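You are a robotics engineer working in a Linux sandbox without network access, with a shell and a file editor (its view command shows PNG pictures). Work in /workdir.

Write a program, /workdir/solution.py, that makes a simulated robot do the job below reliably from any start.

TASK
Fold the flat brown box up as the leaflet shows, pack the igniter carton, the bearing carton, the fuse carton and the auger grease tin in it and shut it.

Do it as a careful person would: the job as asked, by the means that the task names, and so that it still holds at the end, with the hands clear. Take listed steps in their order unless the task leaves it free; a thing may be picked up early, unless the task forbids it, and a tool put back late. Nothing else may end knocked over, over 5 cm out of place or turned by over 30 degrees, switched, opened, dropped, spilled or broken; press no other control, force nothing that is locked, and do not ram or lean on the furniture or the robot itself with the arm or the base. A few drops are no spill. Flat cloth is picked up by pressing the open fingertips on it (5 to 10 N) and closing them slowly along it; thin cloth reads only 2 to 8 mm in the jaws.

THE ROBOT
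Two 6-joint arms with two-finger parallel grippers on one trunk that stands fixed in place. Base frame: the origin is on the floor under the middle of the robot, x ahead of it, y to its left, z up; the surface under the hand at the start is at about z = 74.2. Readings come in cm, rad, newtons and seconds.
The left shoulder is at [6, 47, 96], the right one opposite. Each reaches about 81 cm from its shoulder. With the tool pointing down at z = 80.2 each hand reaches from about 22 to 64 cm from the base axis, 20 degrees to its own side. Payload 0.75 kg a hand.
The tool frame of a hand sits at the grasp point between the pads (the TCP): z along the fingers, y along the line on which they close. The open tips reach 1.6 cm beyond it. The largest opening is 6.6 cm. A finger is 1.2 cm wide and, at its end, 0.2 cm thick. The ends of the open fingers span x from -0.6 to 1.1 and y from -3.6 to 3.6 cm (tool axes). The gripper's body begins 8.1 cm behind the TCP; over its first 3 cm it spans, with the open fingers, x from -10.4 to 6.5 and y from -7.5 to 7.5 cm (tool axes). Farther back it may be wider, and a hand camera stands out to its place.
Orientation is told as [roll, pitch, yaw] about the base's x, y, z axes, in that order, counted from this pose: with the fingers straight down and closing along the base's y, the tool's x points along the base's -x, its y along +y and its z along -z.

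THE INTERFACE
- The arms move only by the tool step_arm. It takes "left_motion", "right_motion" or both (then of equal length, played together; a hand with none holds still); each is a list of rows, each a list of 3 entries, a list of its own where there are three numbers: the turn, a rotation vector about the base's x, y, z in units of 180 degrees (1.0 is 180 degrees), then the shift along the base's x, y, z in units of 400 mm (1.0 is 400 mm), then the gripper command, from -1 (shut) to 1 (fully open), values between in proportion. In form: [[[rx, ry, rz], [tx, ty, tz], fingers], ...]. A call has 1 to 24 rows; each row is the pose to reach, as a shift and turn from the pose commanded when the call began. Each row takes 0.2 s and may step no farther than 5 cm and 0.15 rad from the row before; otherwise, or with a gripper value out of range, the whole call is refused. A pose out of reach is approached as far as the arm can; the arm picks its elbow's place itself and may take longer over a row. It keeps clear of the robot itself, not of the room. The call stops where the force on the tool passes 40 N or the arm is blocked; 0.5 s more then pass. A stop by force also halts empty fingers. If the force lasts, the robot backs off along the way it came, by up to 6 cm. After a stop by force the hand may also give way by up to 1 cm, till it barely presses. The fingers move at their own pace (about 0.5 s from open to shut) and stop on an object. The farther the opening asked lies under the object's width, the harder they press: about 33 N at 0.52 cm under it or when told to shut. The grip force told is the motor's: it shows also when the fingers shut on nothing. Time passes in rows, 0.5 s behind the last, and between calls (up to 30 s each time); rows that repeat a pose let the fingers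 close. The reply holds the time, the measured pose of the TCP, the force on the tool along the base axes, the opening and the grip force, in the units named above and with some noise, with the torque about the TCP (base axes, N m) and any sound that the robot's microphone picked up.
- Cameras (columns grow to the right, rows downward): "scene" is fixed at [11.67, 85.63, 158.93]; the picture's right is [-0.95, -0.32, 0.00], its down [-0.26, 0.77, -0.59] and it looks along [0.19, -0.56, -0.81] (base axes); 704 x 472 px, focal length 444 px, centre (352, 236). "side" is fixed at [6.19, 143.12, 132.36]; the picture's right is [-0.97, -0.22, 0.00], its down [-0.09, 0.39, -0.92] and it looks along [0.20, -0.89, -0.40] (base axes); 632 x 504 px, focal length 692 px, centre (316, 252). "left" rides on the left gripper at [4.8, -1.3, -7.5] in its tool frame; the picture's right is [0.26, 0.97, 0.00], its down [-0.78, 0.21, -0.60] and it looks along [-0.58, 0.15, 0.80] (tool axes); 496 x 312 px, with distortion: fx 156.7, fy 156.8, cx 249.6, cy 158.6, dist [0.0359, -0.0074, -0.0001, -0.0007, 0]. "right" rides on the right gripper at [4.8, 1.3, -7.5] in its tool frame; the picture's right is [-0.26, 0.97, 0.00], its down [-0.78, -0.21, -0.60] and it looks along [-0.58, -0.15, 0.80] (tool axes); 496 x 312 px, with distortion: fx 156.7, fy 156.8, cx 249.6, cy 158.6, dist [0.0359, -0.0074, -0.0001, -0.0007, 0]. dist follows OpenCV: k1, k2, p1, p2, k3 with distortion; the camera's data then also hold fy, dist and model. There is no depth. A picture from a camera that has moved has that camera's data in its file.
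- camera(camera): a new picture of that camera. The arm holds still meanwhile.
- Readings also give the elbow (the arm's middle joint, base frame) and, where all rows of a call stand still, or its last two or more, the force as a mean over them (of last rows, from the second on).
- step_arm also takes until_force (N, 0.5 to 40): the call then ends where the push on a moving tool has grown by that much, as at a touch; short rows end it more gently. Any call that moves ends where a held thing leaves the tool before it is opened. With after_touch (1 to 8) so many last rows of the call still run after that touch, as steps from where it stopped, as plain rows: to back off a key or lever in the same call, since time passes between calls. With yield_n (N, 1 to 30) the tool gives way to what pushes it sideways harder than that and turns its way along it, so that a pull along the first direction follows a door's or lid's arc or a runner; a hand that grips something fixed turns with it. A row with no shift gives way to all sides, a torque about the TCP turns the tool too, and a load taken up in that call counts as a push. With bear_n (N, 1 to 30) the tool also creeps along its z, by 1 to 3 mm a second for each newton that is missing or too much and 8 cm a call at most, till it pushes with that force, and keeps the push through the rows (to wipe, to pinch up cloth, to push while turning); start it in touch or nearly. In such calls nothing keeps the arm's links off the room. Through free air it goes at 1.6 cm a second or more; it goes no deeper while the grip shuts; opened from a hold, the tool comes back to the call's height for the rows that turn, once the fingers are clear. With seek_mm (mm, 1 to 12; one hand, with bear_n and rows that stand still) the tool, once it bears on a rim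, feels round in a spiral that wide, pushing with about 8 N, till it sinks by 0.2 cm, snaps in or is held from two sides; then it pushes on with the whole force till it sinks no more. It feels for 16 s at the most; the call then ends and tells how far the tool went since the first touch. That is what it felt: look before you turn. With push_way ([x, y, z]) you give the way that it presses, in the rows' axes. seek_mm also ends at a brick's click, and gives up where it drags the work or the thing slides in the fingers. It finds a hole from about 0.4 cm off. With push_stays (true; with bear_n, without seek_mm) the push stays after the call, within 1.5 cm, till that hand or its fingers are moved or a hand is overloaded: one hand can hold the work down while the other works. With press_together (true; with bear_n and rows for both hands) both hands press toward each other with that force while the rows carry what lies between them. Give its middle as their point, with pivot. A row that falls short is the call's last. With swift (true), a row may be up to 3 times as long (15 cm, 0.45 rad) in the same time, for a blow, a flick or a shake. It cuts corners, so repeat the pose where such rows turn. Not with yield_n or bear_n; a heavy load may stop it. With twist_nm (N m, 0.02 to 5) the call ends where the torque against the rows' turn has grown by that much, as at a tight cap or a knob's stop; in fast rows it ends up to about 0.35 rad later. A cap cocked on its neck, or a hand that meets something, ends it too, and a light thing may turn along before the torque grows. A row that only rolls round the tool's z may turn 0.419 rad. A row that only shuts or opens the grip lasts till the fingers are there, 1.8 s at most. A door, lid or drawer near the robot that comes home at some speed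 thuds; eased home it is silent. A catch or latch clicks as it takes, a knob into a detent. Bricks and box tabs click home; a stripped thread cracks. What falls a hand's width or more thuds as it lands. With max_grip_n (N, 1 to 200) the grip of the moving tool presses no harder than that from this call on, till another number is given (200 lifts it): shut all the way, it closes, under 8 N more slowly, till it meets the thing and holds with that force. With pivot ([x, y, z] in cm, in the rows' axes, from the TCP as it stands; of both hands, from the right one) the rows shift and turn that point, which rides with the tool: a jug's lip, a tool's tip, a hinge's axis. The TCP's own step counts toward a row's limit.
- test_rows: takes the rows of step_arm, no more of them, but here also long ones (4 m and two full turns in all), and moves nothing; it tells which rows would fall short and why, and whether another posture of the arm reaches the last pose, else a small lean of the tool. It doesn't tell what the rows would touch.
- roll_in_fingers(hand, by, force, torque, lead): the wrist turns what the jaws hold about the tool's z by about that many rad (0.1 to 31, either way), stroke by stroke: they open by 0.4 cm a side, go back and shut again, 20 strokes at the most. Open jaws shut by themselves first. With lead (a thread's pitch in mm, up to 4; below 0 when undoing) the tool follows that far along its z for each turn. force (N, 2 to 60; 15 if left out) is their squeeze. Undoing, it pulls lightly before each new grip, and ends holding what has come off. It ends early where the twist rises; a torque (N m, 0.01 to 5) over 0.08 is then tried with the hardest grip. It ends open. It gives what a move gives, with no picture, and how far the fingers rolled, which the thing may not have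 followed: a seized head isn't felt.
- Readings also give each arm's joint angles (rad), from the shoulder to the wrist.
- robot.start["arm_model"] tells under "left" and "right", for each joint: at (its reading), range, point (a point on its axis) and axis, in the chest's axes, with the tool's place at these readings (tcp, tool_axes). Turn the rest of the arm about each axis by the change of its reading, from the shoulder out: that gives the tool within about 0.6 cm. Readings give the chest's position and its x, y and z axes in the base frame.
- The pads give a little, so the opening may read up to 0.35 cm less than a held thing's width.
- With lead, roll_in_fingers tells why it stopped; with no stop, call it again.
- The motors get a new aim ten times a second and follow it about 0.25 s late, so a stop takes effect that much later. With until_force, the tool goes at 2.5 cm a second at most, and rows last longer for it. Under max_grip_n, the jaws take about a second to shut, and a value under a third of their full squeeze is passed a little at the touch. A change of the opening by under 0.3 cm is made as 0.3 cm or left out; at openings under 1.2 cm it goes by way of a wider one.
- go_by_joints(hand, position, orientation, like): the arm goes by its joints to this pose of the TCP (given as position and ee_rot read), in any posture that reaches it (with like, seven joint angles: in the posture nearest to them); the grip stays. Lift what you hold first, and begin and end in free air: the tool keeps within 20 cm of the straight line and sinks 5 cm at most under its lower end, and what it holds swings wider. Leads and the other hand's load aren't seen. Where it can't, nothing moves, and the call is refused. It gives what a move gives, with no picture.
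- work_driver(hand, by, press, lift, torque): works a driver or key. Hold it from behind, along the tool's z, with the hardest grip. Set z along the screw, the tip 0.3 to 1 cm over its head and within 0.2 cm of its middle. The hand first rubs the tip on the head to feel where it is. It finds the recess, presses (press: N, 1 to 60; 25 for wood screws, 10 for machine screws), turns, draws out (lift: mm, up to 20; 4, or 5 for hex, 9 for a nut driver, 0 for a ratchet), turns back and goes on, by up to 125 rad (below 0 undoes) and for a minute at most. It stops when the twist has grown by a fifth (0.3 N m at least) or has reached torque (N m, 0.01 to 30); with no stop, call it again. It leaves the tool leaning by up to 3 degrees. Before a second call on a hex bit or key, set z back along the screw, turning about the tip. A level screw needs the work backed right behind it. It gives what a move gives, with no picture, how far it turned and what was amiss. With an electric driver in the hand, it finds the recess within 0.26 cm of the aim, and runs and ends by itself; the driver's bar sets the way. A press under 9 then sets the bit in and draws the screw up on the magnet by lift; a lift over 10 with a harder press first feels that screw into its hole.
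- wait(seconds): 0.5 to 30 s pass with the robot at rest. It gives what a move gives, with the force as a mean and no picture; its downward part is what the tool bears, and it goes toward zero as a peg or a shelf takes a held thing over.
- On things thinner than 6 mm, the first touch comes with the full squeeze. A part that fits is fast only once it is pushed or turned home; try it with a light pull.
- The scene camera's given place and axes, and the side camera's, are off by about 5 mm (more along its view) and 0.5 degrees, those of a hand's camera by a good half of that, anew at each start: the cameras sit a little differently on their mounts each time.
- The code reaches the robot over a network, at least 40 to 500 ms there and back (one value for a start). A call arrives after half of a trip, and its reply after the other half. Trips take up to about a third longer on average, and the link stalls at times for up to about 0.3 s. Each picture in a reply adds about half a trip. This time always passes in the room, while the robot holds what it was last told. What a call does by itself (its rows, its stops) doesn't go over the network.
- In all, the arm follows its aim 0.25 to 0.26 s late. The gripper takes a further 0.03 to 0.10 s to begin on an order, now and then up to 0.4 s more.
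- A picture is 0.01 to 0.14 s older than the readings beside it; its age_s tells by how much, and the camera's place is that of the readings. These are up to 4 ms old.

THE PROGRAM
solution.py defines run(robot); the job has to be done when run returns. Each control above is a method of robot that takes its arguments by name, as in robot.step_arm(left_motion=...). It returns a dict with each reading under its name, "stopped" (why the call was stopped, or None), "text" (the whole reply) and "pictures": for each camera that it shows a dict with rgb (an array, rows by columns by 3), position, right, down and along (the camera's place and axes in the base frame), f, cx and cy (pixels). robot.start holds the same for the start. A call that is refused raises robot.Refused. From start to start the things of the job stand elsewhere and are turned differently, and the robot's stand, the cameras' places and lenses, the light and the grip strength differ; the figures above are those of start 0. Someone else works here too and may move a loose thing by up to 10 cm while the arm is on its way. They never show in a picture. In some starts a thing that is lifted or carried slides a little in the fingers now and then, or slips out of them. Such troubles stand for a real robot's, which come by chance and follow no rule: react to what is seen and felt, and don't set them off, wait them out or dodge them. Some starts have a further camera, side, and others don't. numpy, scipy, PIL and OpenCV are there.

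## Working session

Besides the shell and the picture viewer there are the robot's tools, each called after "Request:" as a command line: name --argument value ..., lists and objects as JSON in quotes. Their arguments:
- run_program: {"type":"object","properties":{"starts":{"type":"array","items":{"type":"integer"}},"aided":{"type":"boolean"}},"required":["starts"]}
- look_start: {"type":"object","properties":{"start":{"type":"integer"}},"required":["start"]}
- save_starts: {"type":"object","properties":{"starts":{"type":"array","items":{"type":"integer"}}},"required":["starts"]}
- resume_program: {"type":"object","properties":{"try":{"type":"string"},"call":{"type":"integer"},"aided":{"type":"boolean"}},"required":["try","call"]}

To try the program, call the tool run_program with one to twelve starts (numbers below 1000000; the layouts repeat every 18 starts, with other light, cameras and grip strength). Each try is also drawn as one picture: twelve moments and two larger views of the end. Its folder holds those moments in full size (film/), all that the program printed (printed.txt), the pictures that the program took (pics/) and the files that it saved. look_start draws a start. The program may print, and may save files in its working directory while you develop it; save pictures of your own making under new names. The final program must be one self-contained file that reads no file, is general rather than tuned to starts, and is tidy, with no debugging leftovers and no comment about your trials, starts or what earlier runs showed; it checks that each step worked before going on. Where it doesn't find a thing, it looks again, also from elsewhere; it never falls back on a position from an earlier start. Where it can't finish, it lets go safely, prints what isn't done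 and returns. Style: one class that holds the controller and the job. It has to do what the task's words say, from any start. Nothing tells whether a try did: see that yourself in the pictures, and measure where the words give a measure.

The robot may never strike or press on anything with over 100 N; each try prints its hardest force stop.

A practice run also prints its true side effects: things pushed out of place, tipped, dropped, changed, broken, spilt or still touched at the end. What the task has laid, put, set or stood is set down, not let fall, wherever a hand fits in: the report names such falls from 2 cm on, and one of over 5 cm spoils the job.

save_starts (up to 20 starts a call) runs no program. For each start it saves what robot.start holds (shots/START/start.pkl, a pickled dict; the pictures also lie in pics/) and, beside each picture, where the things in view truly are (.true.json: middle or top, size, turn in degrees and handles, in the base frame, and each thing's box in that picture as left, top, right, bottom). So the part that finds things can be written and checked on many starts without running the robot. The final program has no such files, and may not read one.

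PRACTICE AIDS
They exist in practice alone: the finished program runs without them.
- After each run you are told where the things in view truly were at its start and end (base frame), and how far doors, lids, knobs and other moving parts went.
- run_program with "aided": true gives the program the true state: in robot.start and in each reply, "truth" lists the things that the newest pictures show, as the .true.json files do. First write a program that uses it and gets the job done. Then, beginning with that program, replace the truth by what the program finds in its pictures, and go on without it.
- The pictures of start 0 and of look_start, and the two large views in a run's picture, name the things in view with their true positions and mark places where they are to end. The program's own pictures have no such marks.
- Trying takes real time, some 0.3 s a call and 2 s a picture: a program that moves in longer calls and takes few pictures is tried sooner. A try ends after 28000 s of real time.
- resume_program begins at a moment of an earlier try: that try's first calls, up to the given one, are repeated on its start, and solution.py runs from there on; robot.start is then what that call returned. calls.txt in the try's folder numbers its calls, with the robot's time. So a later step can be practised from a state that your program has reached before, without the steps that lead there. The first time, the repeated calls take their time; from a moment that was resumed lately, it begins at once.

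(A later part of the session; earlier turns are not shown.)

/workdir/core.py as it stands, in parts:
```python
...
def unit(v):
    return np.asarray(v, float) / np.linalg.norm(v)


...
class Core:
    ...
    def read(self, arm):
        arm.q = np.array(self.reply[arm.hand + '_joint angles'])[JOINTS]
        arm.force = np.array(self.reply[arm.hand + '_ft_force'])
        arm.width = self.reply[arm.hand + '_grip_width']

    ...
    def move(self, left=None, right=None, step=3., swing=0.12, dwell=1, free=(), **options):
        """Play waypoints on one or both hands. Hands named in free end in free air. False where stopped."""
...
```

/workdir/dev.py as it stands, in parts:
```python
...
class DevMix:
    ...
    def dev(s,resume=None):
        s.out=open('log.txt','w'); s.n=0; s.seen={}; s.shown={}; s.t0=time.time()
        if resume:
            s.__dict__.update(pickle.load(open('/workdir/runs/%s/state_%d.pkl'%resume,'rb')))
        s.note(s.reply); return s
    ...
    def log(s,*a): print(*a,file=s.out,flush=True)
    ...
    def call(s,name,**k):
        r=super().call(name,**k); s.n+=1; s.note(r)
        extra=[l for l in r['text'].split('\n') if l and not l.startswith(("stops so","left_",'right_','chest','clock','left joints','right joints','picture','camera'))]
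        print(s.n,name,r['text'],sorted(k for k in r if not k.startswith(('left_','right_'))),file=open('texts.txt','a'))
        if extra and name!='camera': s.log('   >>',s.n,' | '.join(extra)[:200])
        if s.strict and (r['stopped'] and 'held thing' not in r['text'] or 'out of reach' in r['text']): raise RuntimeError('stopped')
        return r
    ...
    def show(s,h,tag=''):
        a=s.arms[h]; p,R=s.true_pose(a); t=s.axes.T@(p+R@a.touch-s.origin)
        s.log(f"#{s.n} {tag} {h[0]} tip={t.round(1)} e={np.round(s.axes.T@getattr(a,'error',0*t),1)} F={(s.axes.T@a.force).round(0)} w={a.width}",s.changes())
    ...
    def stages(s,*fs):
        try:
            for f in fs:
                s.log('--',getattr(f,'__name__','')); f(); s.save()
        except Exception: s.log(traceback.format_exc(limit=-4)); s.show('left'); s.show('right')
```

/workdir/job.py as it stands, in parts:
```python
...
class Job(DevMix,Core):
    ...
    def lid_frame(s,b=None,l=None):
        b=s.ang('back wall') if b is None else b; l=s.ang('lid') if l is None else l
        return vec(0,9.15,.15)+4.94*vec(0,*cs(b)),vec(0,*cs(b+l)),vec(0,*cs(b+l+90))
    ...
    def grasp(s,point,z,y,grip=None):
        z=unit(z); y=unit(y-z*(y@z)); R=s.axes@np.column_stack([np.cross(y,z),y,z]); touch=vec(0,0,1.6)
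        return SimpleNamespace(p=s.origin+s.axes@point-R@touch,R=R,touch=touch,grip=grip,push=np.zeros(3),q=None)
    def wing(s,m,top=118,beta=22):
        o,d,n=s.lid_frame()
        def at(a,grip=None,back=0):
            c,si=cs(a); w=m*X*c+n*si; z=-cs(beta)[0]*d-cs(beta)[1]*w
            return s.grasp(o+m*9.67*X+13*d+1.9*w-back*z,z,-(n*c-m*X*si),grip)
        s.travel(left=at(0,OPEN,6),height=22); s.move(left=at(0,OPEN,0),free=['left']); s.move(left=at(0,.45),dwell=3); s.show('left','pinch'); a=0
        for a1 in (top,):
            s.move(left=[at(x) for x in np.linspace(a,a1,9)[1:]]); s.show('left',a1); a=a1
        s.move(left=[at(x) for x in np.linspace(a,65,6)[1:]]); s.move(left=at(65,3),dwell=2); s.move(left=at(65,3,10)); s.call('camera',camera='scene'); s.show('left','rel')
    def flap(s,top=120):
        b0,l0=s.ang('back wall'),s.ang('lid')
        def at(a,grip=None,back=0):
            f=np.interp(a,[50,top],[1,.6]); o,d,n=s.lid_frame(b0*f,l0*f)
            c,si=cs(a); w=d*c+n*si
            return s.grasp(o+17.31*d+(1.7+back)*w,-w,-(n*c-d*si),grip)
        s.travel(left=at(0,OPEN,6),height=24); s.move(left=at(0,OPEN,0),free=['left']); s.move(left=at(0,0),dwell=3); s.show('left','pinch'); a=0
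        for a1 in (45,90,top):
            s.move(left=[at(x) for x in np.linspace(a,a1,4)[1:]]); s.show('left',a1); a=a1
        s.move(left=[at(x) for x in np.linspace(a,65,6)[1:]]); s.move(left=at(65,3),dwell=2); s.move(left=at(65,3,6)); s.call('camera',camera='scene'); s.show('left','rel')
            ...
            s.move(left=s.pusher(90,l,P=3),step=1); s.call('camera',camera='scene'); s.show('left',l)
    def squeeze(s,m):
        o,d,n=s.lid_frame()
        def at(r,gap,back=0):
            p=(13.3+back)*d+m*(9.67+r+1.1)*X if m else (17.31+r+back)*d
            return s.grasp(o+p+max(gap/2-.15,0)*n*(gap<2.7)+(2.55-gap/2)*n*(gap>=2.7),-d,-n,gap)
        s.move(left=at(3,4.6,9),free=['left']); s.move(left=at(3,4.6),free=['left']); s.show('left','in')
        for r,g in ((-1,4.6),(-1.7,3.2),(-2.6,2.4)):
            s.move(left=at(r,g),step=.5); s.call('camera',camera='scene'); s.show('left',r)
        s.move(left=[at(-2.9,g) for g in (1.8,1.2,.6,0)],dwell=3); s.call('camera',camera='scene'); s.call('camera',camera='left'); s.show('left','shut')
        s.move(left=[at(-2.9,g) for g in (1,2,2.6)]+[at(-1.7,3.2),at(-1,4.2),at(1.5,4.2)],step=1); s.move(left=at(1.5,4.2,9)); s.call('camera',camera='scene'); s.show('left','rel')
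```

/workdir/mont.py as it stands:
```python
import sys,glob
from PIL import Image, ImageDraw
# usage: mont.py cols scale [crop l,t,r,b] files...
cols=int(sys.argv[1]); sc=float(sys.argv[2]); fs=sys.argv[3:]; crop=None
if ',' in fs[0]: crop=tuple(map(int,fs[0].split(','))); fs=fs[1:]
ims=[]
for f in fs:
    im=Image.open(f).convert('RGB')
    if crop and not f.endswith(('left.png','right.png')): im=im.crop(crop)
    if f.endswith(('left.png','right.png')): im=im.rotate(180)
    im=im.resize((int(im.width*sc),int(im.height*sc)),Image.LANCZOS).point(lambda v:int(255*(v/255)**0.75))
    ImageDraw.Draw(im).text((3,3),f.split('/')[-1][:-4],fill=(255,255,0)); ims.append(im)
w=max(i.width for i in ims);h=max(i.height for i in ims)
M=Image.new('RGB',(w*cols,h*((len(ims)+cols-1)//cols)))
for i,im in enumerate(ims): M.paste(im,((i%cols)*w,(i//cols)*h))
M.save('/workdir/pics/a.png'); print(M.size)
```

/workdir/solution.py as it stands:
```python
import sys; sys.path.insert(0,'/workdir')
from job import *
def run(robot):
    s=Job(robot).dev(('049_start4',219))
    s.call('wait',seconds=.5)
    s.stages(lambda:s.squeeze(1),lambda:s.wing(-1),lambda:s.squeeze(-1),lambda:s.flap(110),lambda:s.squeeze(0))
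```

Request:
resume_program --try "049_start4" --call 219 --aided true

```text
start 4: the program ran to its end; ended at 574 s after 62 calls; force stops 0; side effects: spares box is still touched; picture: runs/051_start4/film.png
truly, at the start (base frame, cm): flat brown box middle [36.3, 9.4, 74.3], turned 3.0 degrees; igniter carton middle [39.6, -16.9, 75.3], turned -72.0 degrees; flat brown box inside top [36.3, 9.5, 74.5], turned 3.0 degrees; bearing carton middle [51.0, -24.7, 75.2], turned 140.0 degrees; fuse carton middle [36.7, -28.7, 75.2], turned -78.0 degrees; auger grease tin middle [53.1, -12.3, 75.3], turned -42.0 degrees; flat brown box front wall middle [37.0, -2.2, 74.3], turned to -0.0 degrees (shut 90.0, open 0.0); flat brown box left side middle [23.7, 8.6, 74.3], turned to 0.0 degrees (shut 90.0, open 0.0); flat brown box wall top middle [37.2, -5.0, 74.3], turned to -0.0 degrees (shut 90.0, open 0.0); flat brown box left front ear middle [24.5, -3.1, 74.3], turned to -0.0 degrees (shut 90.0, open 0.0); flat brown box back wall middle [35.7, 21.0, 74.3], turned to -0.0 degrees (shut 90.0, open 0.0); flat brown box right side middle [48.9, 10.1, 74.3], turned to 0.0 degrees (shut 90.0, open 0.0); flat brown box inner wall middle [37.4, -7.8, 74.3], turned to 0.0 degrees (shut 90.0, open 0.0); flat brown box right front ear middle [49.6, -1.6, 74.3], turned to -0.0 degrees (shut 90.0, open 0.0); flat brown box left back ear middle [23.1, 20.2, 74.3], turned to 0.0 degrees (shut 90.0, open 0.0); flat brown box right back ear middle [48.2, 21.7, 74.3], turned to 0.0 degrees (shut 90.0, open 0.0)
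truly, at the end (base frame, cm): flat brown box middle [36.4, 0.0, 74.3], turned -4.0 degrees; igniter carton middle [39.8, -20.5, 75.3], turned -69.0 degrees; flat brown box inside top [36.4, 0.2, 74.5], turned -4.0 degrees; bearing carton middle [51.0, -24.7, 75.2], turned 140.0 degrees; fuse carton middle [36.7, -28.7, 75.2], turned -78.0 degrees; auger grease tin middle [54.7, -12.2, 75.3], turned -49.0 degrees; flat brown box inner wall middle [35.9, -8.4, 77.0], turned to 99.1 degrees (shut 90.0, open 0.0); flat brown box front wall middle [35.8, -9.1, 76.8], turned to 89.5 degrees (shut 90.0, open 0.0); flat brown box wall top middle [35.8, -8.8, 79.3], turned to 80.0 degrees (shut 90.0, open 0.0); flat brown box right side middle [46.5, -0.6, 76.8], turned to 89.8 degrees (shut 90.0, open 0.0); flat brown box left side middle [26.3, 0.7, 76.8], turned to 91.0 degrees (shut 90.0, open 0.0); flat brown box lid flap middle [38.2, 28.6, 87.4], turned to 55.2 degrees (shut 90.0, open 0.0); flat brown box left back ear middle [29.6, 9.5, 76.7], turned to 86.6 degrees (shut 90.0, open 0.0); flat brown box right back ear middle [44.4, 8.6, 76.8], turned to 85.0 degrees (shut 90.0, open 0.0); flat brown box back wall middle [37.1, 11.3, 75.6], turned to 30.2 degrees (shut 90.0, open 0.0); flat brown box lid middle [37.7, 20.9, 81.1], turned to -0.5 degrees (shut 90.0, open 0.0)
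truly, parts that move: flat brown box front wall turns from 90 (shut) to 0 (open) degrees: -0 at the start, -0 to 89.5 on the way, 89.5 at the end; flat brown box left side turns from 90 (shut) to 0 (open) degrees: 0 at the start, 0 to 91.1 on the way, 91 at the end; flat brown box wall top turns from 90 (shut) to 0 (open) degrees: -0 at the start, -0 to 80 on the way, 80 at the end; flat brown box left front ear turns from 90 (shut) to 0 (open) degrees: -0 at the start, -0 to -0 on the way, -0 at the end; flat brown box back wall turns from 90 (shut) to 0 (open) degrees: -0 at the start, -0 to 42.8 on the way, 30.2 at the end; flat brown box right side turns from 90 (shut) to 0 (open) degrees: 0 at the start, 0 to 89.9 on the way, 89.8 at the end; flat brown box inner wall turns from 90 (shut) to 0 (open) degrees: 0 at the start, 0 to 99.1 on the way, 99.1 at the end; flat brown box right front ear turns from 90 (shut) to 0 (open) degrees: -0 at the start, -0 to 89.6 on the way, 89.6 at the end
```

```bash
cd /workdir && cat $(ls -d runs/* | tail -1)/log.txt
```

```text
-- <lambda>
#222 in l tip=[13.9 22.9 12.2] e=[ 0.1 -0.1  0.2] F=[ 0. -0.  1.] w=4.58 BW=36 FW=90 IW=99 LBE=87 LFE=90 LS=91 L=5 LF=1 RBE=86 RFE=90 RLW=61 RS=90 WT=80 box=36,0.2,74.3/-1/0
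#224 -1 l tip=[10.2 23.2 12. ] e=[ 0.5  0.2 -0. ] F=[ 8.  1. -1.] w=4.58 L=6 RBE=85 RLW=100
#226 -1.7 l tip=[ 9.8 22.8 12.5] e=[ 0.7  0.3 -0. ] F=[ 9.  1. -2.] w=3.26 L=8 RLW=103
#228 -2.6 l tip=[ 8.9 22.9 12.8] e=[0.7 0.5 0.2] F=[10.  1. -0.] w=2.42 RBE=86 RLW=109 box=35.6,0.3,74.3/1/0
#231 shut l tip=[ 8.6 23.7 12. ] e=[0.6 0.5 0.2] F=[5. 2. 3.] w=0.48 BW=43 LBE=88 L=-2 RLW=151 box=35.5,0.4,74.3/2/0
#234 rel l tip=[12.1 29.4 18. ] e=[-0.2 -0.2 -0.1] F=[-1.  0. -3.] w=4.24 BW=36 LBE=87 RLW=82
== saved 234  clock None real 38
-- <lambda>
#237 pinch l tip=[-11.4  24.   10.2] e=[ 0.2 -0.   0.1] F=[ 1. -2.  2.] w=0.39 L=4
#239 118 l tip=[-9.2 23.4 11.4] e=[-0.4  0.3 -0.2] F=[-9.  4.  1.] w=0.5 BW=41 LLW=107 L=-8 LF=-6 box=36.1,0.2,74.3/-2/0
#243 rel l tip=[-12.1  29.   19.3] e=[-0.   0.1 -0.3] F=[-0. -2. -4.] w=2.97 BW=35 LLW=56 L=-1 LF=-2 RBE=85 box=36.1,0.2,74.3/-1/0
== saved 243  clock None real 75
-- <lambda>
#245 in l tip=[-13.8  24.   10.7] e=[-0.1 -0.1  0.1] F=[-3.  2.  2.] w=4.56 
#247 -1 l tip=[-10.1  24.2  10.6] e=[-0.3  0.2 -0.1] F=[-7.  2.  3.] w=4.56 LLW=100 L=0
#249 -1.7 l tip=[-9.6 23.9 10.9] e=[-0.5  0.2 -0.4] F=[-7.  7.  1.] w=3.25 LLW=104 L=1 box=36.2,0.1,74.3/-2/0
#251 -2.6 l tip=[-8.7 23.9 11.1] e=[-0.5  0.3 -0.2] F=[-9.  5.  4.] w=2.56 LLW=108 L=0 box=36.4,0,74.3/-4/0
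#254 shut l tip=[-8.4 24.4 10.1] e=[-0.5  0.2 -0.3] F=[-4.  5.  4.] w=0.31 BW=42 LBE=88 LLW=151 L=-11 LF=-1
#257 rel l tip=[-12.2  31.4  15.9] e=[ 0.1  0.  -0. ] F=[ 0.  0. -3.] w=4.2 BW=35 LBE=87 LLW=84
== saved 257  clock None real 112
-- <lambda>
#260 pinch l tip=[ 0.  30.7 10.7] e=[0.  0.1 0. ] F=[2. 5. 3.] w=0.18 BW=29 L=-3 LF=-2
#261 45 l tip=[ 0.2 29.9 11.7] e=[0.2 0.2 0.1] F=[ 1.  3. -1.] w=0.2 LBE=86 L=-1 LF=41
#262 90 l tip=[ 0.1 29.8  9.1] e=[ 0.1  0.3 -0.1] F=[-0.  4.  2.] w=0.2 LF=88
#263 110 l tip=[-0.  29.7  7.6] e=[-0.   0.1 -0.1] F=[0. 4. 2.] w=0.2 LF=108
#267 rel l tip=[-0.2 29.8 16.2] e=[-0.2 -0.1 -0.6] F=[ 0. -0. -2.] w=3.0 BW=23 LF=55
== saved 267  clock None real 138
-- <lambda>
#269 in l tip=[-0.2 32.2  9.8] e=[-0.2 -0.2 -0.1] F=[2. 1. 1.] w=4.59 
#271 -1 l tip=[-0.  28.9  8.4] e=[-0.   0.2 -0.1] F=[-1.  0.  2.] w=4.59 LBE=87
#273 -1.7 l tip=[ 0.  27.9  8.8] e=[ 0.   0.2 -0.1] F=[ 1.  0. -2.] w=3.19 
#275 -2.6 l tip=[ 0.2 27.   8.7] e=[0.2 0.1 0. ] F=[1. 0. 2.] w=2.39 
#278 shut l tip=[ 0.2 27.1  7.4] e=[ 0.2  0.1 -0.1] F=[-3.  0.  3.] w=0.0 
#281 rel l tip=[ 0.1 39.2 12.8] e=[ 0.1 -0.  -0.1] F=[-1. -1. -3.] w=4.14 BW=30 L=0
== saved 281  clock None real 164
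```

```bash
cd /workdir && ls runs/051*/pics/*.png | tail -22 | xargs -n1 basename | tr '\n' ' '; python3 mont.py 4 2 220,100,430,290 $(ls runs/051*/pics/*scene.png | tail -8)
```

```text
276_scene.png 281_scene.png 283_scene.png 285_scene.png 287_scene.png 288_left.png 291_scene.png 300_scene.png 304_scene.png 306_scene.png 308_scene.png 310_scene.png 311_left.png 314_scene.png 324_scene.png 328_scene.png 330_scene.png 332_scene.png 334_scene.png 335_left.png 338_scene.png (1680, 760)
```

View /workdir/pics/a.png

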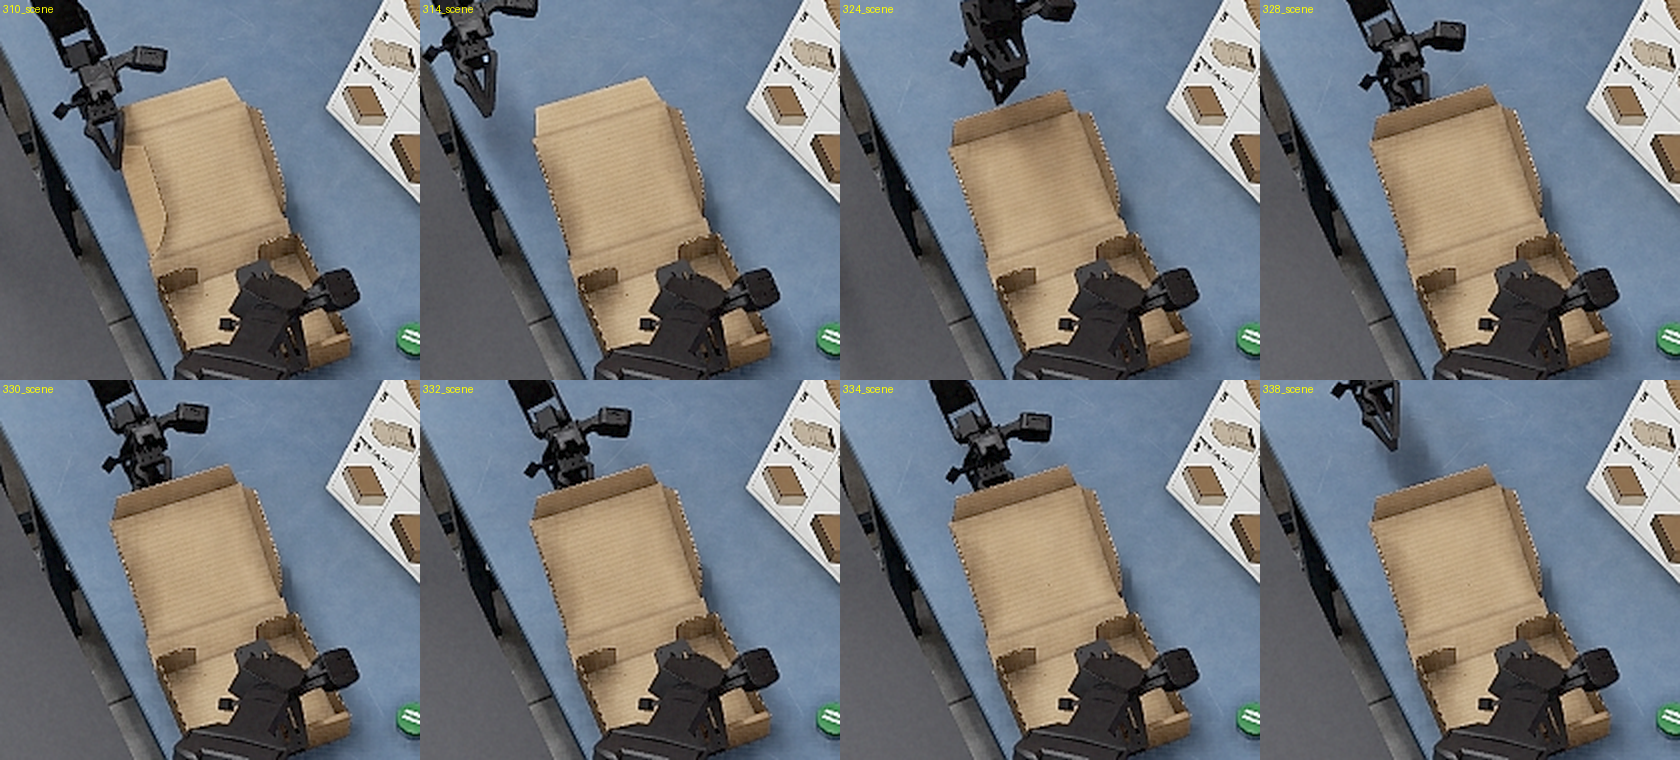

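```bash
cd /workdir && python3 - <<'EOF'
s=open('job.py').read()
i=s.index('    def squeeze(s,m):')
s=s[:i]+'''    def look(s):
        need={'back wall','lid','box'}
        for cam in ('scene','side','left','right'):
            r=s.call('camera',camera=cam); need-={t['name'].replace('flat brown box ','').replace('flat brown box','box') for t in r['truth']}
            if not need: break
        if need: s.log('stale',need)
        s.origin=vec(*s.seen['box']['centre'][:2],74.2); s.axes=rot(Z,s.seen['box']['yaw'])
    def squeeze(s,m):
        s.look(); o,d,n=s.lid_frame(); out=m*X
        def at(r,h,gap,roll=0,back=0):
            c,si=cs(roll*abs(m)); y=n*c+out*si
            p=(13.3+back)*d+(9.67+r)*out+1.15*(c*out-si*n) if m else (17.31+r+back)*d
            return s.grasp(o+p+h*n-gap/2*y,-d,-y,gap)
        s.move(left=at(3,2.55,4.6,0,9),free=['left']); s.move(left=at(3,2.55,4.6),free=['left']); s.show('left','in')
        path=[(-.9,2.8,4.6,0),(-1.1,2.9,4.4,28),(-2.3,2.1,2.5,12),(-3,1,1.15,0),(-3.1,.15,0,0)]
        for p in path:
            s.move(left=at(*p),step=.5,dwell=1 if p[2] else 4); s.call('camera',camera='scene'); s.show('left',p)
        s.call('camera',camera='left')
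        s.move(left=[at(*p) for p in path[-2::-1]]+[at(1.5,2.8,4.6)],step=1); s.move(left=at(1.5,2.8,4.6,0,9)); s.call('camera',camera='scene'); s.show('left','rel')
'''
s=s.replace("    def wing(s,m,top=118,beta=22):\n        o,d,n","    def wing(s,m,top=118,beta=22):\n        s.look(); o,d,n")
s=s.replace("    def flap(s,top=120):\n","    def flap(s,top=120):\n        s.look()\n")
open('job.py','w').write(s)
EOF
python3 dry.py | cut -c1-250
```

```text
-- <lambda>
stale {'back wall', 'box', 'lid'}
== ok, clock 17 {'left': 'j2<39 j3>77 j5>71 |j4|<65 |j6|<54'} 
-- <lambda>
stale {'back wall', 'box', 'lid'}
== ok, clock 35 {'left': 'j2<29 j3>95 j5>43 |j4|<100 |j6|<113'} 
-- <lambda>
stale {'back wall', 'box', 'lid'}
== ok, clock 52 {'left': 'j2<19 j3>147 j5>63 |j4|<68 |j6|<101'} 
-- <lambda>
stale {'back wall', 'box', 'lid'}
== ok, clock 68 {'left': 'j2<22 j3>115 j5>50 |j4|<57 |j6|<60'} 
-- <lambda>
stale {'back wall', 'box', 'lid'}
== ok, clock 83 {'left': 'j2<24 j3>119 j5>62 |j4|<65 |j6|<60'} 
```

Request:
resume_program --try "049_start4" --call 219 --aided true

```text
start 4: the program ran to its end; ended at 594 s after 89 calls; force stops 0; side effects: spares box is still touched; picture: runs/052_start4/film.png
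truly, at the start (base frame, cm): flat brown box middle [36.3, 9.4, 74.3], turned 3.0 degrees; igniter carton middle [39.6, -16.9, 75.3], turned -72.0 degrees; flat brown box inside top [36.3, 9.5, 74.5], turned 3.0 degrees; bearing carton middle [51.0, -24.7, 75.2], turned 140.0 degrees; fuse carton middle [36.7, -28.7, 75.2], turned -78.0 degrees; auger grease tin middle [53.1, -12.3, 75.3], turned -42.0 degrees; flat brown box front wall middle [37.0, -2.2, 74.3], turned to -0.0 degrees (shut 90.0, open 0.0); flat brown box left side middle [23.7, 8.6, 74.3], turned to 0.0 degrees (shut 90.0, open 0.0); flat brown box wall top middle [37.2, -5.0, 74.3], turned to -0.0 degrees (shut 90.0, open 0.0); flat brown box left front ear middle [24.5, -3.1, 74.3], turned to -0.0 degrees (shut 90.0, open 0.0); flat brown box back wall middle [35.7, 21.0, 74.3], turned to -0.0 degrees (shut 90.0, open 0.0); flat brown box right side middle [48.9, 10.1, 74.3], turned to 0.0 degrees (shut 90.0, open 0.0); flat brown box inner wall middle [37.4, -7.8, 74.3], turned to 0.0 degrees (shut 90.0, open 0.0); flat brown box right front ear middle [49.6, -1.6, 74.3], turned to -0.0 degrees (shut 90.0, open 0.0); flat brown box left back ear middle [23.1, 20.2, 74.3], turned to 0.0 degrees (shut 90.0, open 0.0); flat brown box right back ear middle [48.2, 21.7, 74.3], turned to 0.0 degrees (shut 90.0, open 0.0)
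truly, at the end (base frame, cm): flat brown box middle [36.0, -0.7, 74.3], turned -3.0 degrees; igniter carton middle [39.8, -20.5, 75.3], turned -69.0 degrees; flat brown box inside top [36.0, -0.5, 74.5], turned -3.0 degrees; bearing carton middle [51.0, -24.7, 75.2], turned 140.0 degrees; fuse carton middle [36.7, -28.7, 75.2], turned -78.0 degrees; auger grease tin middle [54.7, -12.2, 75.3], turned -49.0 degrees; flat brown box inner wall middle [35.5, -9.2, 77.0], turned to 99.1 degrees (shut 90.0, open 0.0); flat brown box front wall middle [35.5, -9.9, 76.8], turned to 89.5 degrees (shut 90.0, open 0.0); flat brown box wall top middle [35.5, -9.5, 79.3], turned to 80.0 degrees (shut 90.0, open 0.0); flat brown box right side middle [46.1, -1.2, 76.8], turned to 89.8 degrees (shut 90.0, open 0.0); flat brown box left side middle [25.9, -0.2, 76.8], turned to 91.0 degrees (shut 90.0, open 0.0); flat brown box lid flap middle [37.5, 28.0, 86.5], turned to 54.9 degrees (shut 90.0, open 0.0); flat brown box left back ear middle [29.1, 8.7, 76.7], turned to 86.4 degrees (shut 90.0, open 0.0); flat brown box right back ear middle [43.9, 8.0, 76.8], turned to 84.8 degrees (shut 90.0, open 0.0); flat brown box back wall middle [36.6, 10.9, 74.8], turned to 10.6 degrees (shut 90.0, open 0.0); flat brown box lid middle [37.1, 20.6, 79.9], turned to 21.4 degrees (shut 90.0, open 0.0)
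truly, parts that move: flat brown box front wall turns from 90 (shut) to 0 (open) degrees: -0 at the start, -0 to 89.5 on the way, 89.5 at the end; flat brown box left side turns from 90 (shut) to 0 (open) degrees: 0 at the start, 0 to 91.1 on the way, 91 at the end; flat brown box wall top turns from 90 (shut) to 0 (open) degrees: -0 at the start, -0 to 80 on the way, 80 at the end; flat brown box left front ear turns from 90 (shut) to 0 (open) degrees: -0 at the start, -0 to -0 on the way, -0 at the end; flat brown box back wall turns from 90 (shut) to 0 (open) degrees: -0 at the start, -0 to 40.2 on the way, 10.6 at the end; flat brown box right side turns from 90 (shut) to 0 (open) degrees: 0 at the start, 0 to 89.9 on the way, 89.8 at the end; flat brown box inner wall turns from 90 (shut) to 0 (open) degrees: 0 at the start, 0 to 99.1 on the way, 99.1 at the end; flat brown box right front ear turns from 90 (shut) to 0 (open) degrees: -0 at the start, -0 to 89.6 on the way, 89.6 at the end
```

```bash
cd /workdir && cat $(ls -d runs/* | tail -1)/log.txt
```

```text
-- <lambda>
stale {'lid'}
#226 in l tip=[14.  22.8 12.4] e=[ 0.2 -0.2  0.4] F=[0. 0. 2.] w=4.58 BW=36 FW=90 IW=99 LBE=87 LFE=90 LS=91 L=5 LF=1 RBE=86 RFE=90 RLW=61 RS=90 WT=80 box=36,0.2,74.3/-1/0
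#228 (-0.9, 2.8, 4.6, 0) l tip=[10.4 23.  12.2] e=[ 0.5  0.1 -0. ] F=[ 8.  0. -1.] w=4.59 L=6 RBE=85 RLW=95
#230 (-1.1, 2.9, 4.4, 28) l tip=[ 9.  22.9 12.1] e=[ 0.4  0.1 -0. ] F=[ 8. -2. -3.] w=4.34 L=8 LF=3 RLW=96
#232 (-2.3, 2.1, 2.5, 12) l tip=[ 8.7 23.  12.3] e=[ 0.5  0.2 -0. ] F=[ 8. -1. -2.] w=2.39 LF=1 RLW=117 box=35.8,0.2,74.3/0/0
   >> 233 stopped in row 3 (left hand): the held thing left the tool; the commanded pose is now the measured one
#235 (-3, 1, 1.15, 0) l tip=[ 8.3 22.9 12.5] e=[0.5 0.  0.3] F=[ 5. -2. -6.] w=1.25 BW=38 L=5 RBE=86 RLW=145
#237 (-3.1, 0.15, 0, 0) l tip=[ 8.  23.  12.4] e=[ 0.3 -0.1  0.5] F=[ 5. -2. -4.] w=0.63 BW=40 LBE=88 L=3 RLW=164 box=35.7,0.3,74.3/1/0
#241 rel l tip=[12.5 29.6 19.1] e=[0.2 0.  1. ] F=[ 0.  0. -2.] w=4.7 BW=36 LBE=87 RLW=92
== saved 241  clock None real 45
-- <lambda>
stale {'lid'}
#248 pinch l tip=[-11.3  23.2  11.5] e=[ 0.2 -0.   0.2] F=[-3.  2.  2.] w=0.41 L=7
#250 118 l tip=[-8.8 22.4 12.5] e=[-0.   0.2 -0.1] F=[-8.  5.  2.] w=0.52 LLW=106 L=5 LF=-7 box=35.8,0.2,74.3/-1/0
   >> 251 stopped in row 11 (left hand): the held thing left the tool; the commanded pose is now the measured one
#255 rel l tip=[-11.9  26.7  21.2] e=[ 0.1 -0.4  0.1] F=[ 0. -1. -4.] w=3.02 BW=35 LLW=56 L=8 LF=-2 RBE=85 box=35.6,0.1,74.3/0/0
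== saved 255  clock None real 91
-- <lambda>
stale {'lid'}
#261 in l tip=[-13.4  22.8  12.3] e=[ 0.4  0.1 -0. ] F=[1. 1. 2.] w=4.62 
#263 (-0.9, 2.8, 4.6, 0) l tip=[-10.3  22.3  12.6] e=[-0.4 -0.2  0.1] F=[-6.  3.  4.] w=4.63 LLW=97 L=12
#265 (-1.1, 2.9, 4.4, 28) l tip=[-9.  22.4 12.5] e=[-0.4 -0.2  0.1] F=[-5.  3.  2.] w=4.35 LLW=95 LF=0 box=35.8,0.1,74.3/-1/0
   >> 266 stopped in row 4 (left hand): the held thing left the tool; the commanded pose is now the measured one
#268 (-2.3, 2.1, 2.5, 12) l tip=[-8.3 22.3 12.7] e=[-0.  -0.1  0.1] F=[-8.  6.  4.] w=2.39 LLW=127 L=13 LF=1
   >> 269 stopped in row 3 (left hand): the held thing left the tool; the commanded pose is now the measured one
#271 (-3, 1, 1.15, 0) l tip=[-7.7 22.4 12.5] e=[ 0.1 -0.2  0. ] F=[-3. -0. -1.] w=1.2 BW=37 LLW=156 L=8 RBE=86 box=36,0,74.3/-2/0
#273 (-3.1, 0.15, 0, 0) l tip=[-7.6 22.4 12.5] e=[ 0.1 -0.3  0.3] F=[-5.  2.  2.] w=0.49 BW=39 LLW=172 L=6
#277 rel l tip=[-12.1  28.5  18.5] e=[ 0.3 -0.6 -0.2] F=[-1. -0. -2.] w=4.7 BW=35 LLW=97 RBE=85
== saved 277  clock None real 142
-- <lambda>
stale {'lid'}
#284 pinch l tip=[-0.  27.5 15.3] e=[-0.  -0.  -0.1] F=[-1. -2. -0.] w=0.18 BW=34 L=8 LF=-1
#285 45 l tip=[ 0.1 26.4 16.1] e=[0.1 0.  0.1] F=[-3.  5.  1.] w=0.2 L=13 LF=41
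#286 90 l tip=[ 0.2 27.9 12.4] e=[0.2 0.1 0. ] F=[-3.  5.  2.] w=0.2 LBE=86 L=11 LF=88
#287 110 l tip=[ 0.1 28.4 10.2] e=[ 0.1  0.1 -0.1] F=[-1.  5.  2.] w=0.18 L=10 LF=108
#291 rel l tip=[ 0.  25.2 20.2] e=[ 0.  -0.4 -0.4] F=[ 0.  0. -2.] w=3.0 BW=28 LBE=87 L=9 LF=55
== saved 291  clock None real 180
-- <lambda>
#294 in l tip=[ 0.  29.6 15. ] e=[0.  0.  0.1] F=[1. 0. 2.] w=4.59 
#296 (-0.9, 2.8, 4.6, 0) l tip=[ 0.3 26.7 12.8] e=[0.2 0.4 0. ] F=[-2.  9.  9.] w=4.61 LBE=86 L=25
#298 (-1.1, 2.9, 4.4, 28) l tip=[ 0.2 26.4 12.8] e=[ 0.2  0.4 -0. ] F=[-2.  8.  8.] w=4.33 L=31
#300 (-2.3, 2.1, 2.5, 12) l tip=[ 0.3 25.4 12.5] e=[0.3 0.5 0.3] F=[-7. 12. 14.] w=2.58 L=53
#302 (-3, 1, 1.15, 0) l tip=[ 0.8 25.3 12.5] e=[0.8 0.7 1.1] F=[-5. 20. 24.] w=1.27 L=50 box=36,-0.4,74.3/-3/0
#304 (-3.1, 0.15, 0, 0) l tip=[ 0.9 25.7 12.1] e=[0.9 1.  0.9] F=[-3. 21. 22.] w=0.0 L=45 box=36,-0.7,74.3/-3/0
#308 rel l tip=[-0.1 35.1 19.1] e=[-0.1 -0.3 -0.5] F=[-0. -0. -4.] w=4.42 BW=11 L=21
== saved 308  clock None real 216
```

```bash
cd /workdir && ls runs/052*/pics/*.png | tail -12 | xargs -n1 basename | tr '\n' ' '; python3 mont.py 4 2 220,100,430,290 $(ls runs/052*/pics/*scene.png | tail -8); cp pics/a.png pics/b.png;  python3 mont.py 2 1.5 $(ls runs/052*/pics/*left.png | tail -1) $(ls runs/052*/pics/*side.png | tail -1)
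```

```text
336_side.png 337_left.png 338_right.png 348_scene.png 349_scene.png 353_scene.png 355_scene.png 357_scene.png 359_scene.png 361_scene.png 362_left.png 365_scene.png (1680, 760)
(1896, 756)
```

View /workdir/pics/b.png

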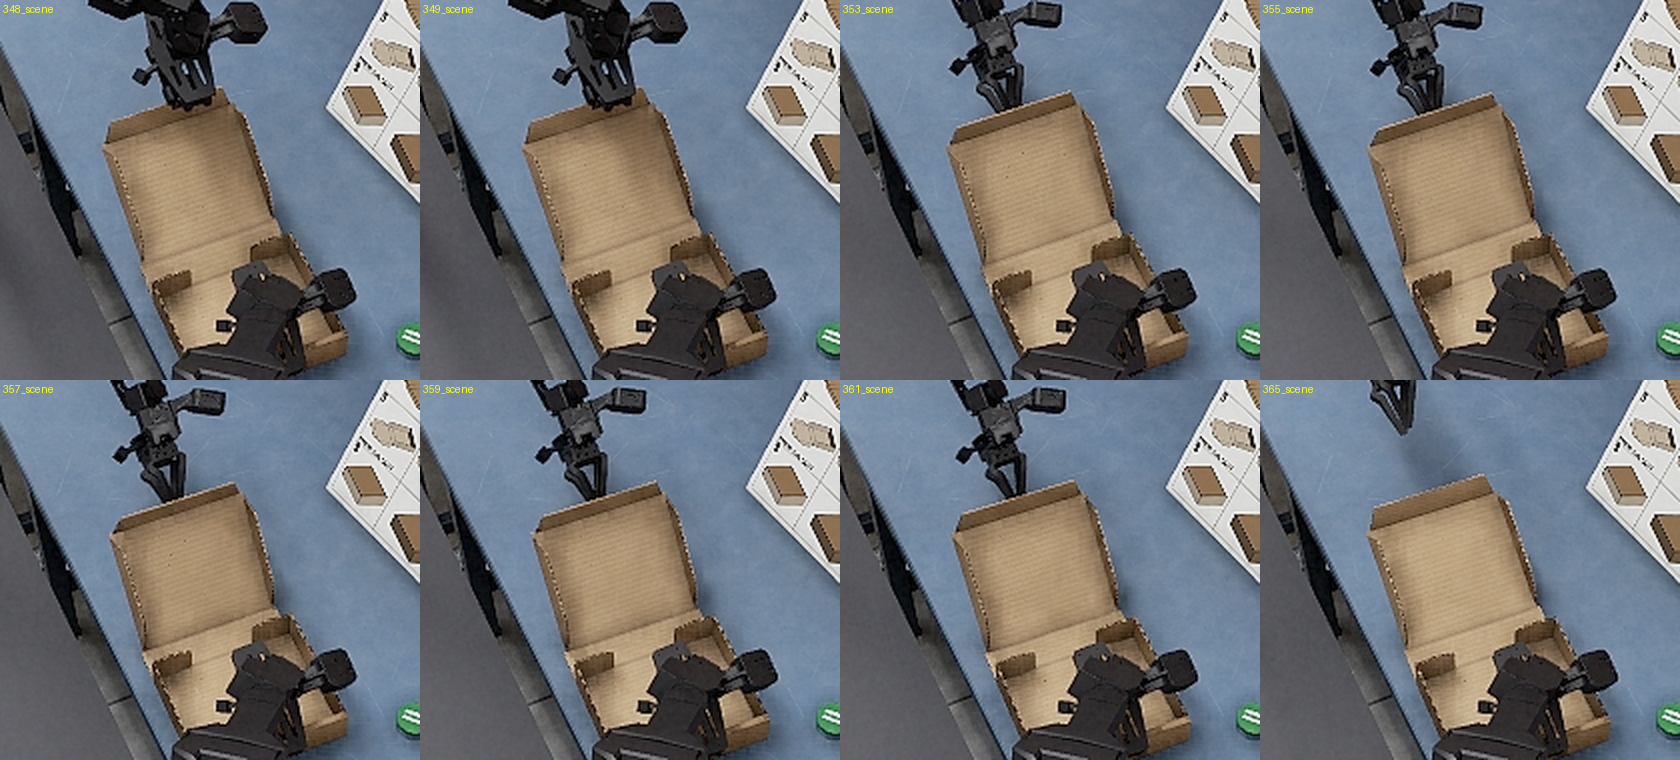

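View /workdir/pics/a.png

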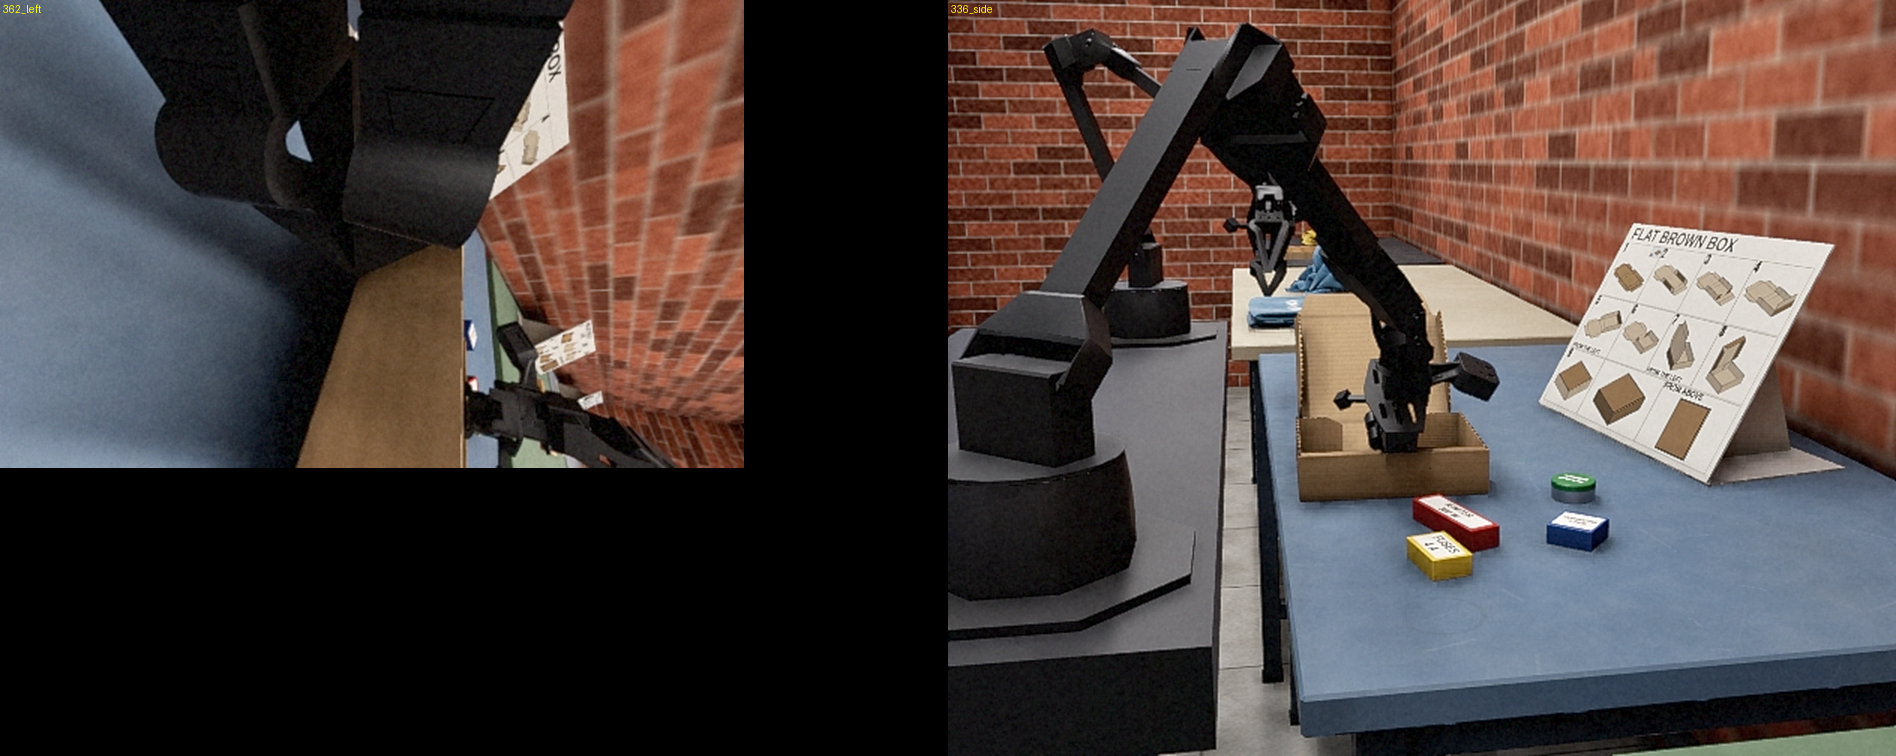

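```bash
cd /workdir && cat >> job.py <<'EOF'
    def allcams(s):
        for cam in ('scene','side','left','right'): s.call('camera',camera=cam)
    def squeeze_flap(s):
        s.look(); o,d,n=s.lid_frame(); end=o+17.31*d; o=vec(0,14.09,.15)
        k=(end-o)@d; t=k-np.sqrt(k*k-(end-o)@(end-o)+17.31**2); end=end-t*d; d0,n0=d,n; d=unit(end-o); n=np.cross(X,d); s.log('seat',t,end)
        def at(r,h,gap,pitch=0):
            c,si=cs(pitch); y=n*c+d*si
            return s.grasp(end+r*d+h*n-gap/2*y,-d*c+n*si,-y,gap)
        s.move(left=at(9,2.6+(9*d0)@n,5),free=['left']); s.move(left=at(t+3,2.6+(t+3)*d0@n,5),free=['left']); s.show('left','in')
        path=[(1,2.7,5,0),(0,2.9,5,0),(-.9,2.8,4.6,0),(-1.1,2.8,4.,20),(-2.2,2.1,2.5,12),(-2.9,1,1.15,0),(-3,.15,0,0)]
        for p in path:
            s.move(left=at(*p),step=.5,dwell=1 if p[2] else 4); s.allcams(); s.show('left',p)
        s.move(left=[at(*p) for p in path[-2::-1]],step=1); s.move(left=at(8,2.8,5)); s.allcams(); s.show('left','rel')
EOF
cat > solution.py <<'EOF'
import sys; sys.path.insert(0,'/workdir')
from job import *
def run(robot):
    s=Job(robot).dev(('052_start4',291))
    s.call('wait',seconds=.5)
    s.stages(s.squeeze_flap)
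EOF
python3 dry.py | cut -c1-250
```

```text
-- squeeze_flap
stale {'lid', 'back wall', 'box'}
seat 0.779145614535615 [ 0.   27.76 10.77]
== ok, clock 18 {'left': 'j2<29 j3>100 j5>61 |j4|<68 |j6|<65'} 
```

Request:
resume_program --try "052_start4" --call 291 --aided true

```text
start 4: the program ran to its end; ended at 612 s after 45 calls; force stops 0; side effects: spares box is still touched; picture: runs/053_start4/film.png
truly, at the start (base frame, cm): flat brown box middle [36.3, 9.4, 74.3], turned 3.0 degrees; igniter carton middle [39.6, -16.9, 75.3], turned -72.0 degrees; flat brown box inside top [36.3, 9.5, 74.5], turned 3.0 degrees; bearing carton middle [51.0, -24.7, 75.2], turned 140.0 degrees; fuse carton middle [36.7, -28.7, 75.2], turned -78.0 degrees; auger grease tin middle [53.1, -12.3, 75.3], turned -42.0 degrees; flat brown box front wall middle [37.0, -2.2, 74.3], turned to -0.0 degrees (shut 90.0, open 0.0); flat brown box left side middle [23.7, 8.6, 74.3], turned to 0.0 degrees (shut 90.0, open 0.0); flat brown box wall top middle [37.2, -5.0, 74.3], turned to -0.0 degrees (shut 90.0, open 0.0); flat brown box left front ear middle [24.5, -3.1, 74.3], turned to -0.0 degrees (shut 90.0, open 0.0); flat brown box back wall middle [35.7, 21.0, 74.3], turned to -0.0 degrees (shut 90.0, open 0.0); flat brown box right side middle [48.9, 10.1, 74.3], turned to 0.0 degrees (shut 90.0, open 0.0); flat brown box inner wall middle [37.4, -7.8, 74.3], turned to 0.0 degrees (shut 90.0, open 0.0); flat brown box right front ear middle [49.6, -1.6, 74.3], turned to -0.0 degrees (shut 90.0, open 0.0); flat brown box left back ear middle [23.1, 20.2, 74.3], turned to 0.0 degrees (shut 90.0, open 0.0); flat brown box right back ear middle [48.2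, 21.7, 74.3], turned to 0.0 degrees (shut 90.0, open 0.0)
truly, at the end (base frame, cm): flat brown box middle [35.9, -0.1, 74.3], turned -2.0 degrees; igniter carton middle [39.8, -20.5, 75.3], turned -69.0 degrees; flat brown box inside top [35.9, 0.1, 74.5], turned -2.0 degrees; bearing carton middle [51.0, -24.7, 75.2], turned 140.0 degrees; fuse carton middle [36.7, -28.7, 75.2], turned -78.0 degrees; auger grease tin middle [54.7, -12.2, 75.3], turned -49.0 degrees; flat brown box inner wall middle [35.6, -8.6, 77.0], turned to 99.1 degrees (shut 90.0, open 0.0); flat brown box front wall middle [35.5, -9.3, 76.8], turned to 89.5 degrees (shut 90.0, open 0.0); flat brown box wall top middle [35.6, -8.9, 79.3], turned to 80.0 degrees (shut 90.0, open 0.0); flat brown box lid flap middle [36.9, 27.8, 87.5], turned to 54.7 degrees (shut 90.0, open 0.0); flat brown box left side middle [25.8, 0.3, 76.8], turned to 91.0 degrees (shut 90.0, open 0.0); flat brown box right side middle [46.0, -0.5, 76.8], turned to 89.8 degrees (shut 90.0, open 0.0); flat brown box left back ear middle [28.9, 9.2, 76.7], turned to 86.4 degrees (shut 90.0, open 0.0); flat brown box right back ear middle [43.6, 8.7, 76.8], turned to 84.9 degrees (shut 90.0, open 0.0); flat brown box back wall middle [36.3, 11.5, 74.9], turned to 11.8 degrees (shut 90.0, open 0.0); flat brown box lid middle [36.6, 20.9, 80.4], turned to 24.0 degrees (shut 90.0, open 0.0)
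truly, parts that move: flat brown box front wall turns from 90 (shut) to 0 (open) degrees: -0 at the start, -0 to 89.5 on the way, 89.5 at the end; flat brown box left side turns from 90 (shut) to 0 (open) degrees: 0 at the start, 0 to 91.1 on the way, 91 at the end; flat brown box wall top turns from 90 (shut) to 0 (open) degrees: -0 at the start, -0 to 80 on the way, 80 at the end; flat brown box left front ear turns from 90 (shut) to 0 (open) degrees: -0 at the start, -0 to -0 on the way, -0 at the end; flat brown box back wall turns from 90 (shut) to 0 (open) degrees: -0 at the start, -0 to 40.2 on the way, 11.8 at the end; flat brown box right side turns from 90 (shut) to 0 (open) degrees: 0 at the start, 0 to 89.9 on the way, 89.8 at the end; flat brown box inner wall turns from 90 (shut) to 0 (open) degrees: 0 at the start, 0 to 99.1 on the way, 99.1 at the end; flat brown box right front ear turns from 90 (shut) to 0 (open) degrees: -0 at the start, -0 to -0 on the way, -0 at the end
```

```bash
cd /workdir && cat $(ls -d runs/* | tail -1)/log.txt
```

```text
-- squeeze_flap
seat 1.0815906026481095 [ 0.   26.46 12.26]
#295 in l tip=[ 0.2 29.7 15. ] e=[0.2 0.  0.2] F=[1. 0. 2.] w=4.98 BW=28 FW=90 IW=99 LBE=87 LFE=90 LLW=97 LS=91 L=9 LF=55 RBE=85 RFE=90 RLW=92 RS=90 WT=80 box=35.9,0,74.3/-2/0
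#300 (1, 2.7, 5, 0) l tip=[ 0.1 27.3 13. ] e=[ 0.1  0.3 -0.1] F=[-1.  7.  8.] w=4.98 L=15
#305 (0, 2.9, 5, 0) l tip=[ 0.1 26.5 12.6] e=[0.1 0.3 0. ] F=[-2.  7.  8.] w=4.98 LBE=86 L=42
#310 (-0.9, 2.8, 4.6, 0) l tip=[ 0.2 25.9 12.2] e=[0.1 0.4 0.2] F=[-4.  9. 12.] w=4.61 L=55
#315 (-1.1, 2.8, 4.0, 20) l tip=[-0.  24.8 11.5] e=[-0.   0.2 -0.1] F=[2. 1. 2.] w=4.02 L=32
#320 (-2.2, 2.1, 2.5, 12) l tip=[ 0.  24.2 10.8] e=[ 0.   0.1 -0.3] F=[-1.  1. -3.] w=2.52 L=29
#325 (-2.9, 1, 1.15, 0) l tip=[-0.1 24.1 10.1] e=[-0.1  0.  -0.4] F=[-0.  1. -2.] w=1.11 L=28
#330 (-3, 0.15, 0, 0) l tip=[ 0.2 24.1 10.2] e=[ 0.2 -0.1 -0. ] F=[-0. -0.  2.] w=0.0 L=27
#336 rel l tip=[ 0.  32.  17.7] e=[ 0.   0.  -0.4] F=[-1. -1. -3.] w=5.03 BW=12 L=24
== saved 336  clock None real 78
```

```bash
cd /workdir && python3 - <<'EOF'
s=open('job.py').read()
s=s.replace("""        s.move(left=at(9,2.6+(9*d0)@n,5),free=['left']); s.move(left=at(t+3,2.6+(t+3)*d0@n,5),free=['left']); s.show('left','in')
        path=[(1,2.7,5,0),(0,2.9,5,0),(-.9,2.8,4.6,0),(-1.1,2.8,4.,20),(-2.2,2.1,2.5,12),(-2.9,1,1.15,0),(-3,.15,0,0)]""",
"""        s.move(left=at(t+4.5,7,5,-55),free=['left']); s.move(left=at(t+4,2.1+(t+3)*d0@n,5,-55),free=['left']); s.show('left','in')
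        path=[(1.5,2.2,5,-55),(-.2,2.7,5,-55),(-.9,2.8,4.8,-20),(-1.1,2.8,4.,20),(-2.2,2.1,2.5,12),(-2.9,1,1.15,0),(-3,.15,0,0)]""")
s=s.replace("""        s.move(left=[at(*p) for p in path[-2::-1]],step=1); s.move(left=at(8,2.8,5))""","""        s.move(left=[at(*p) for p in path[-2:2:-1]]+[at(0,3,5)],step=1); s.move(left=at(8,2.8,5))""")
open('job.py','w').write(s)
EOF
python3 dry.py | cut -c1-250
```

```text
-- squeeze_flap
stale {'back wall', 'box', 'lid'}
seat 0.779145614535615 [ 0.   27.76 10.77]
== ok, clock 18 {'left': 'j2<29 j3>99 j5>50 |j4|<68 |j6|<65'} 
```

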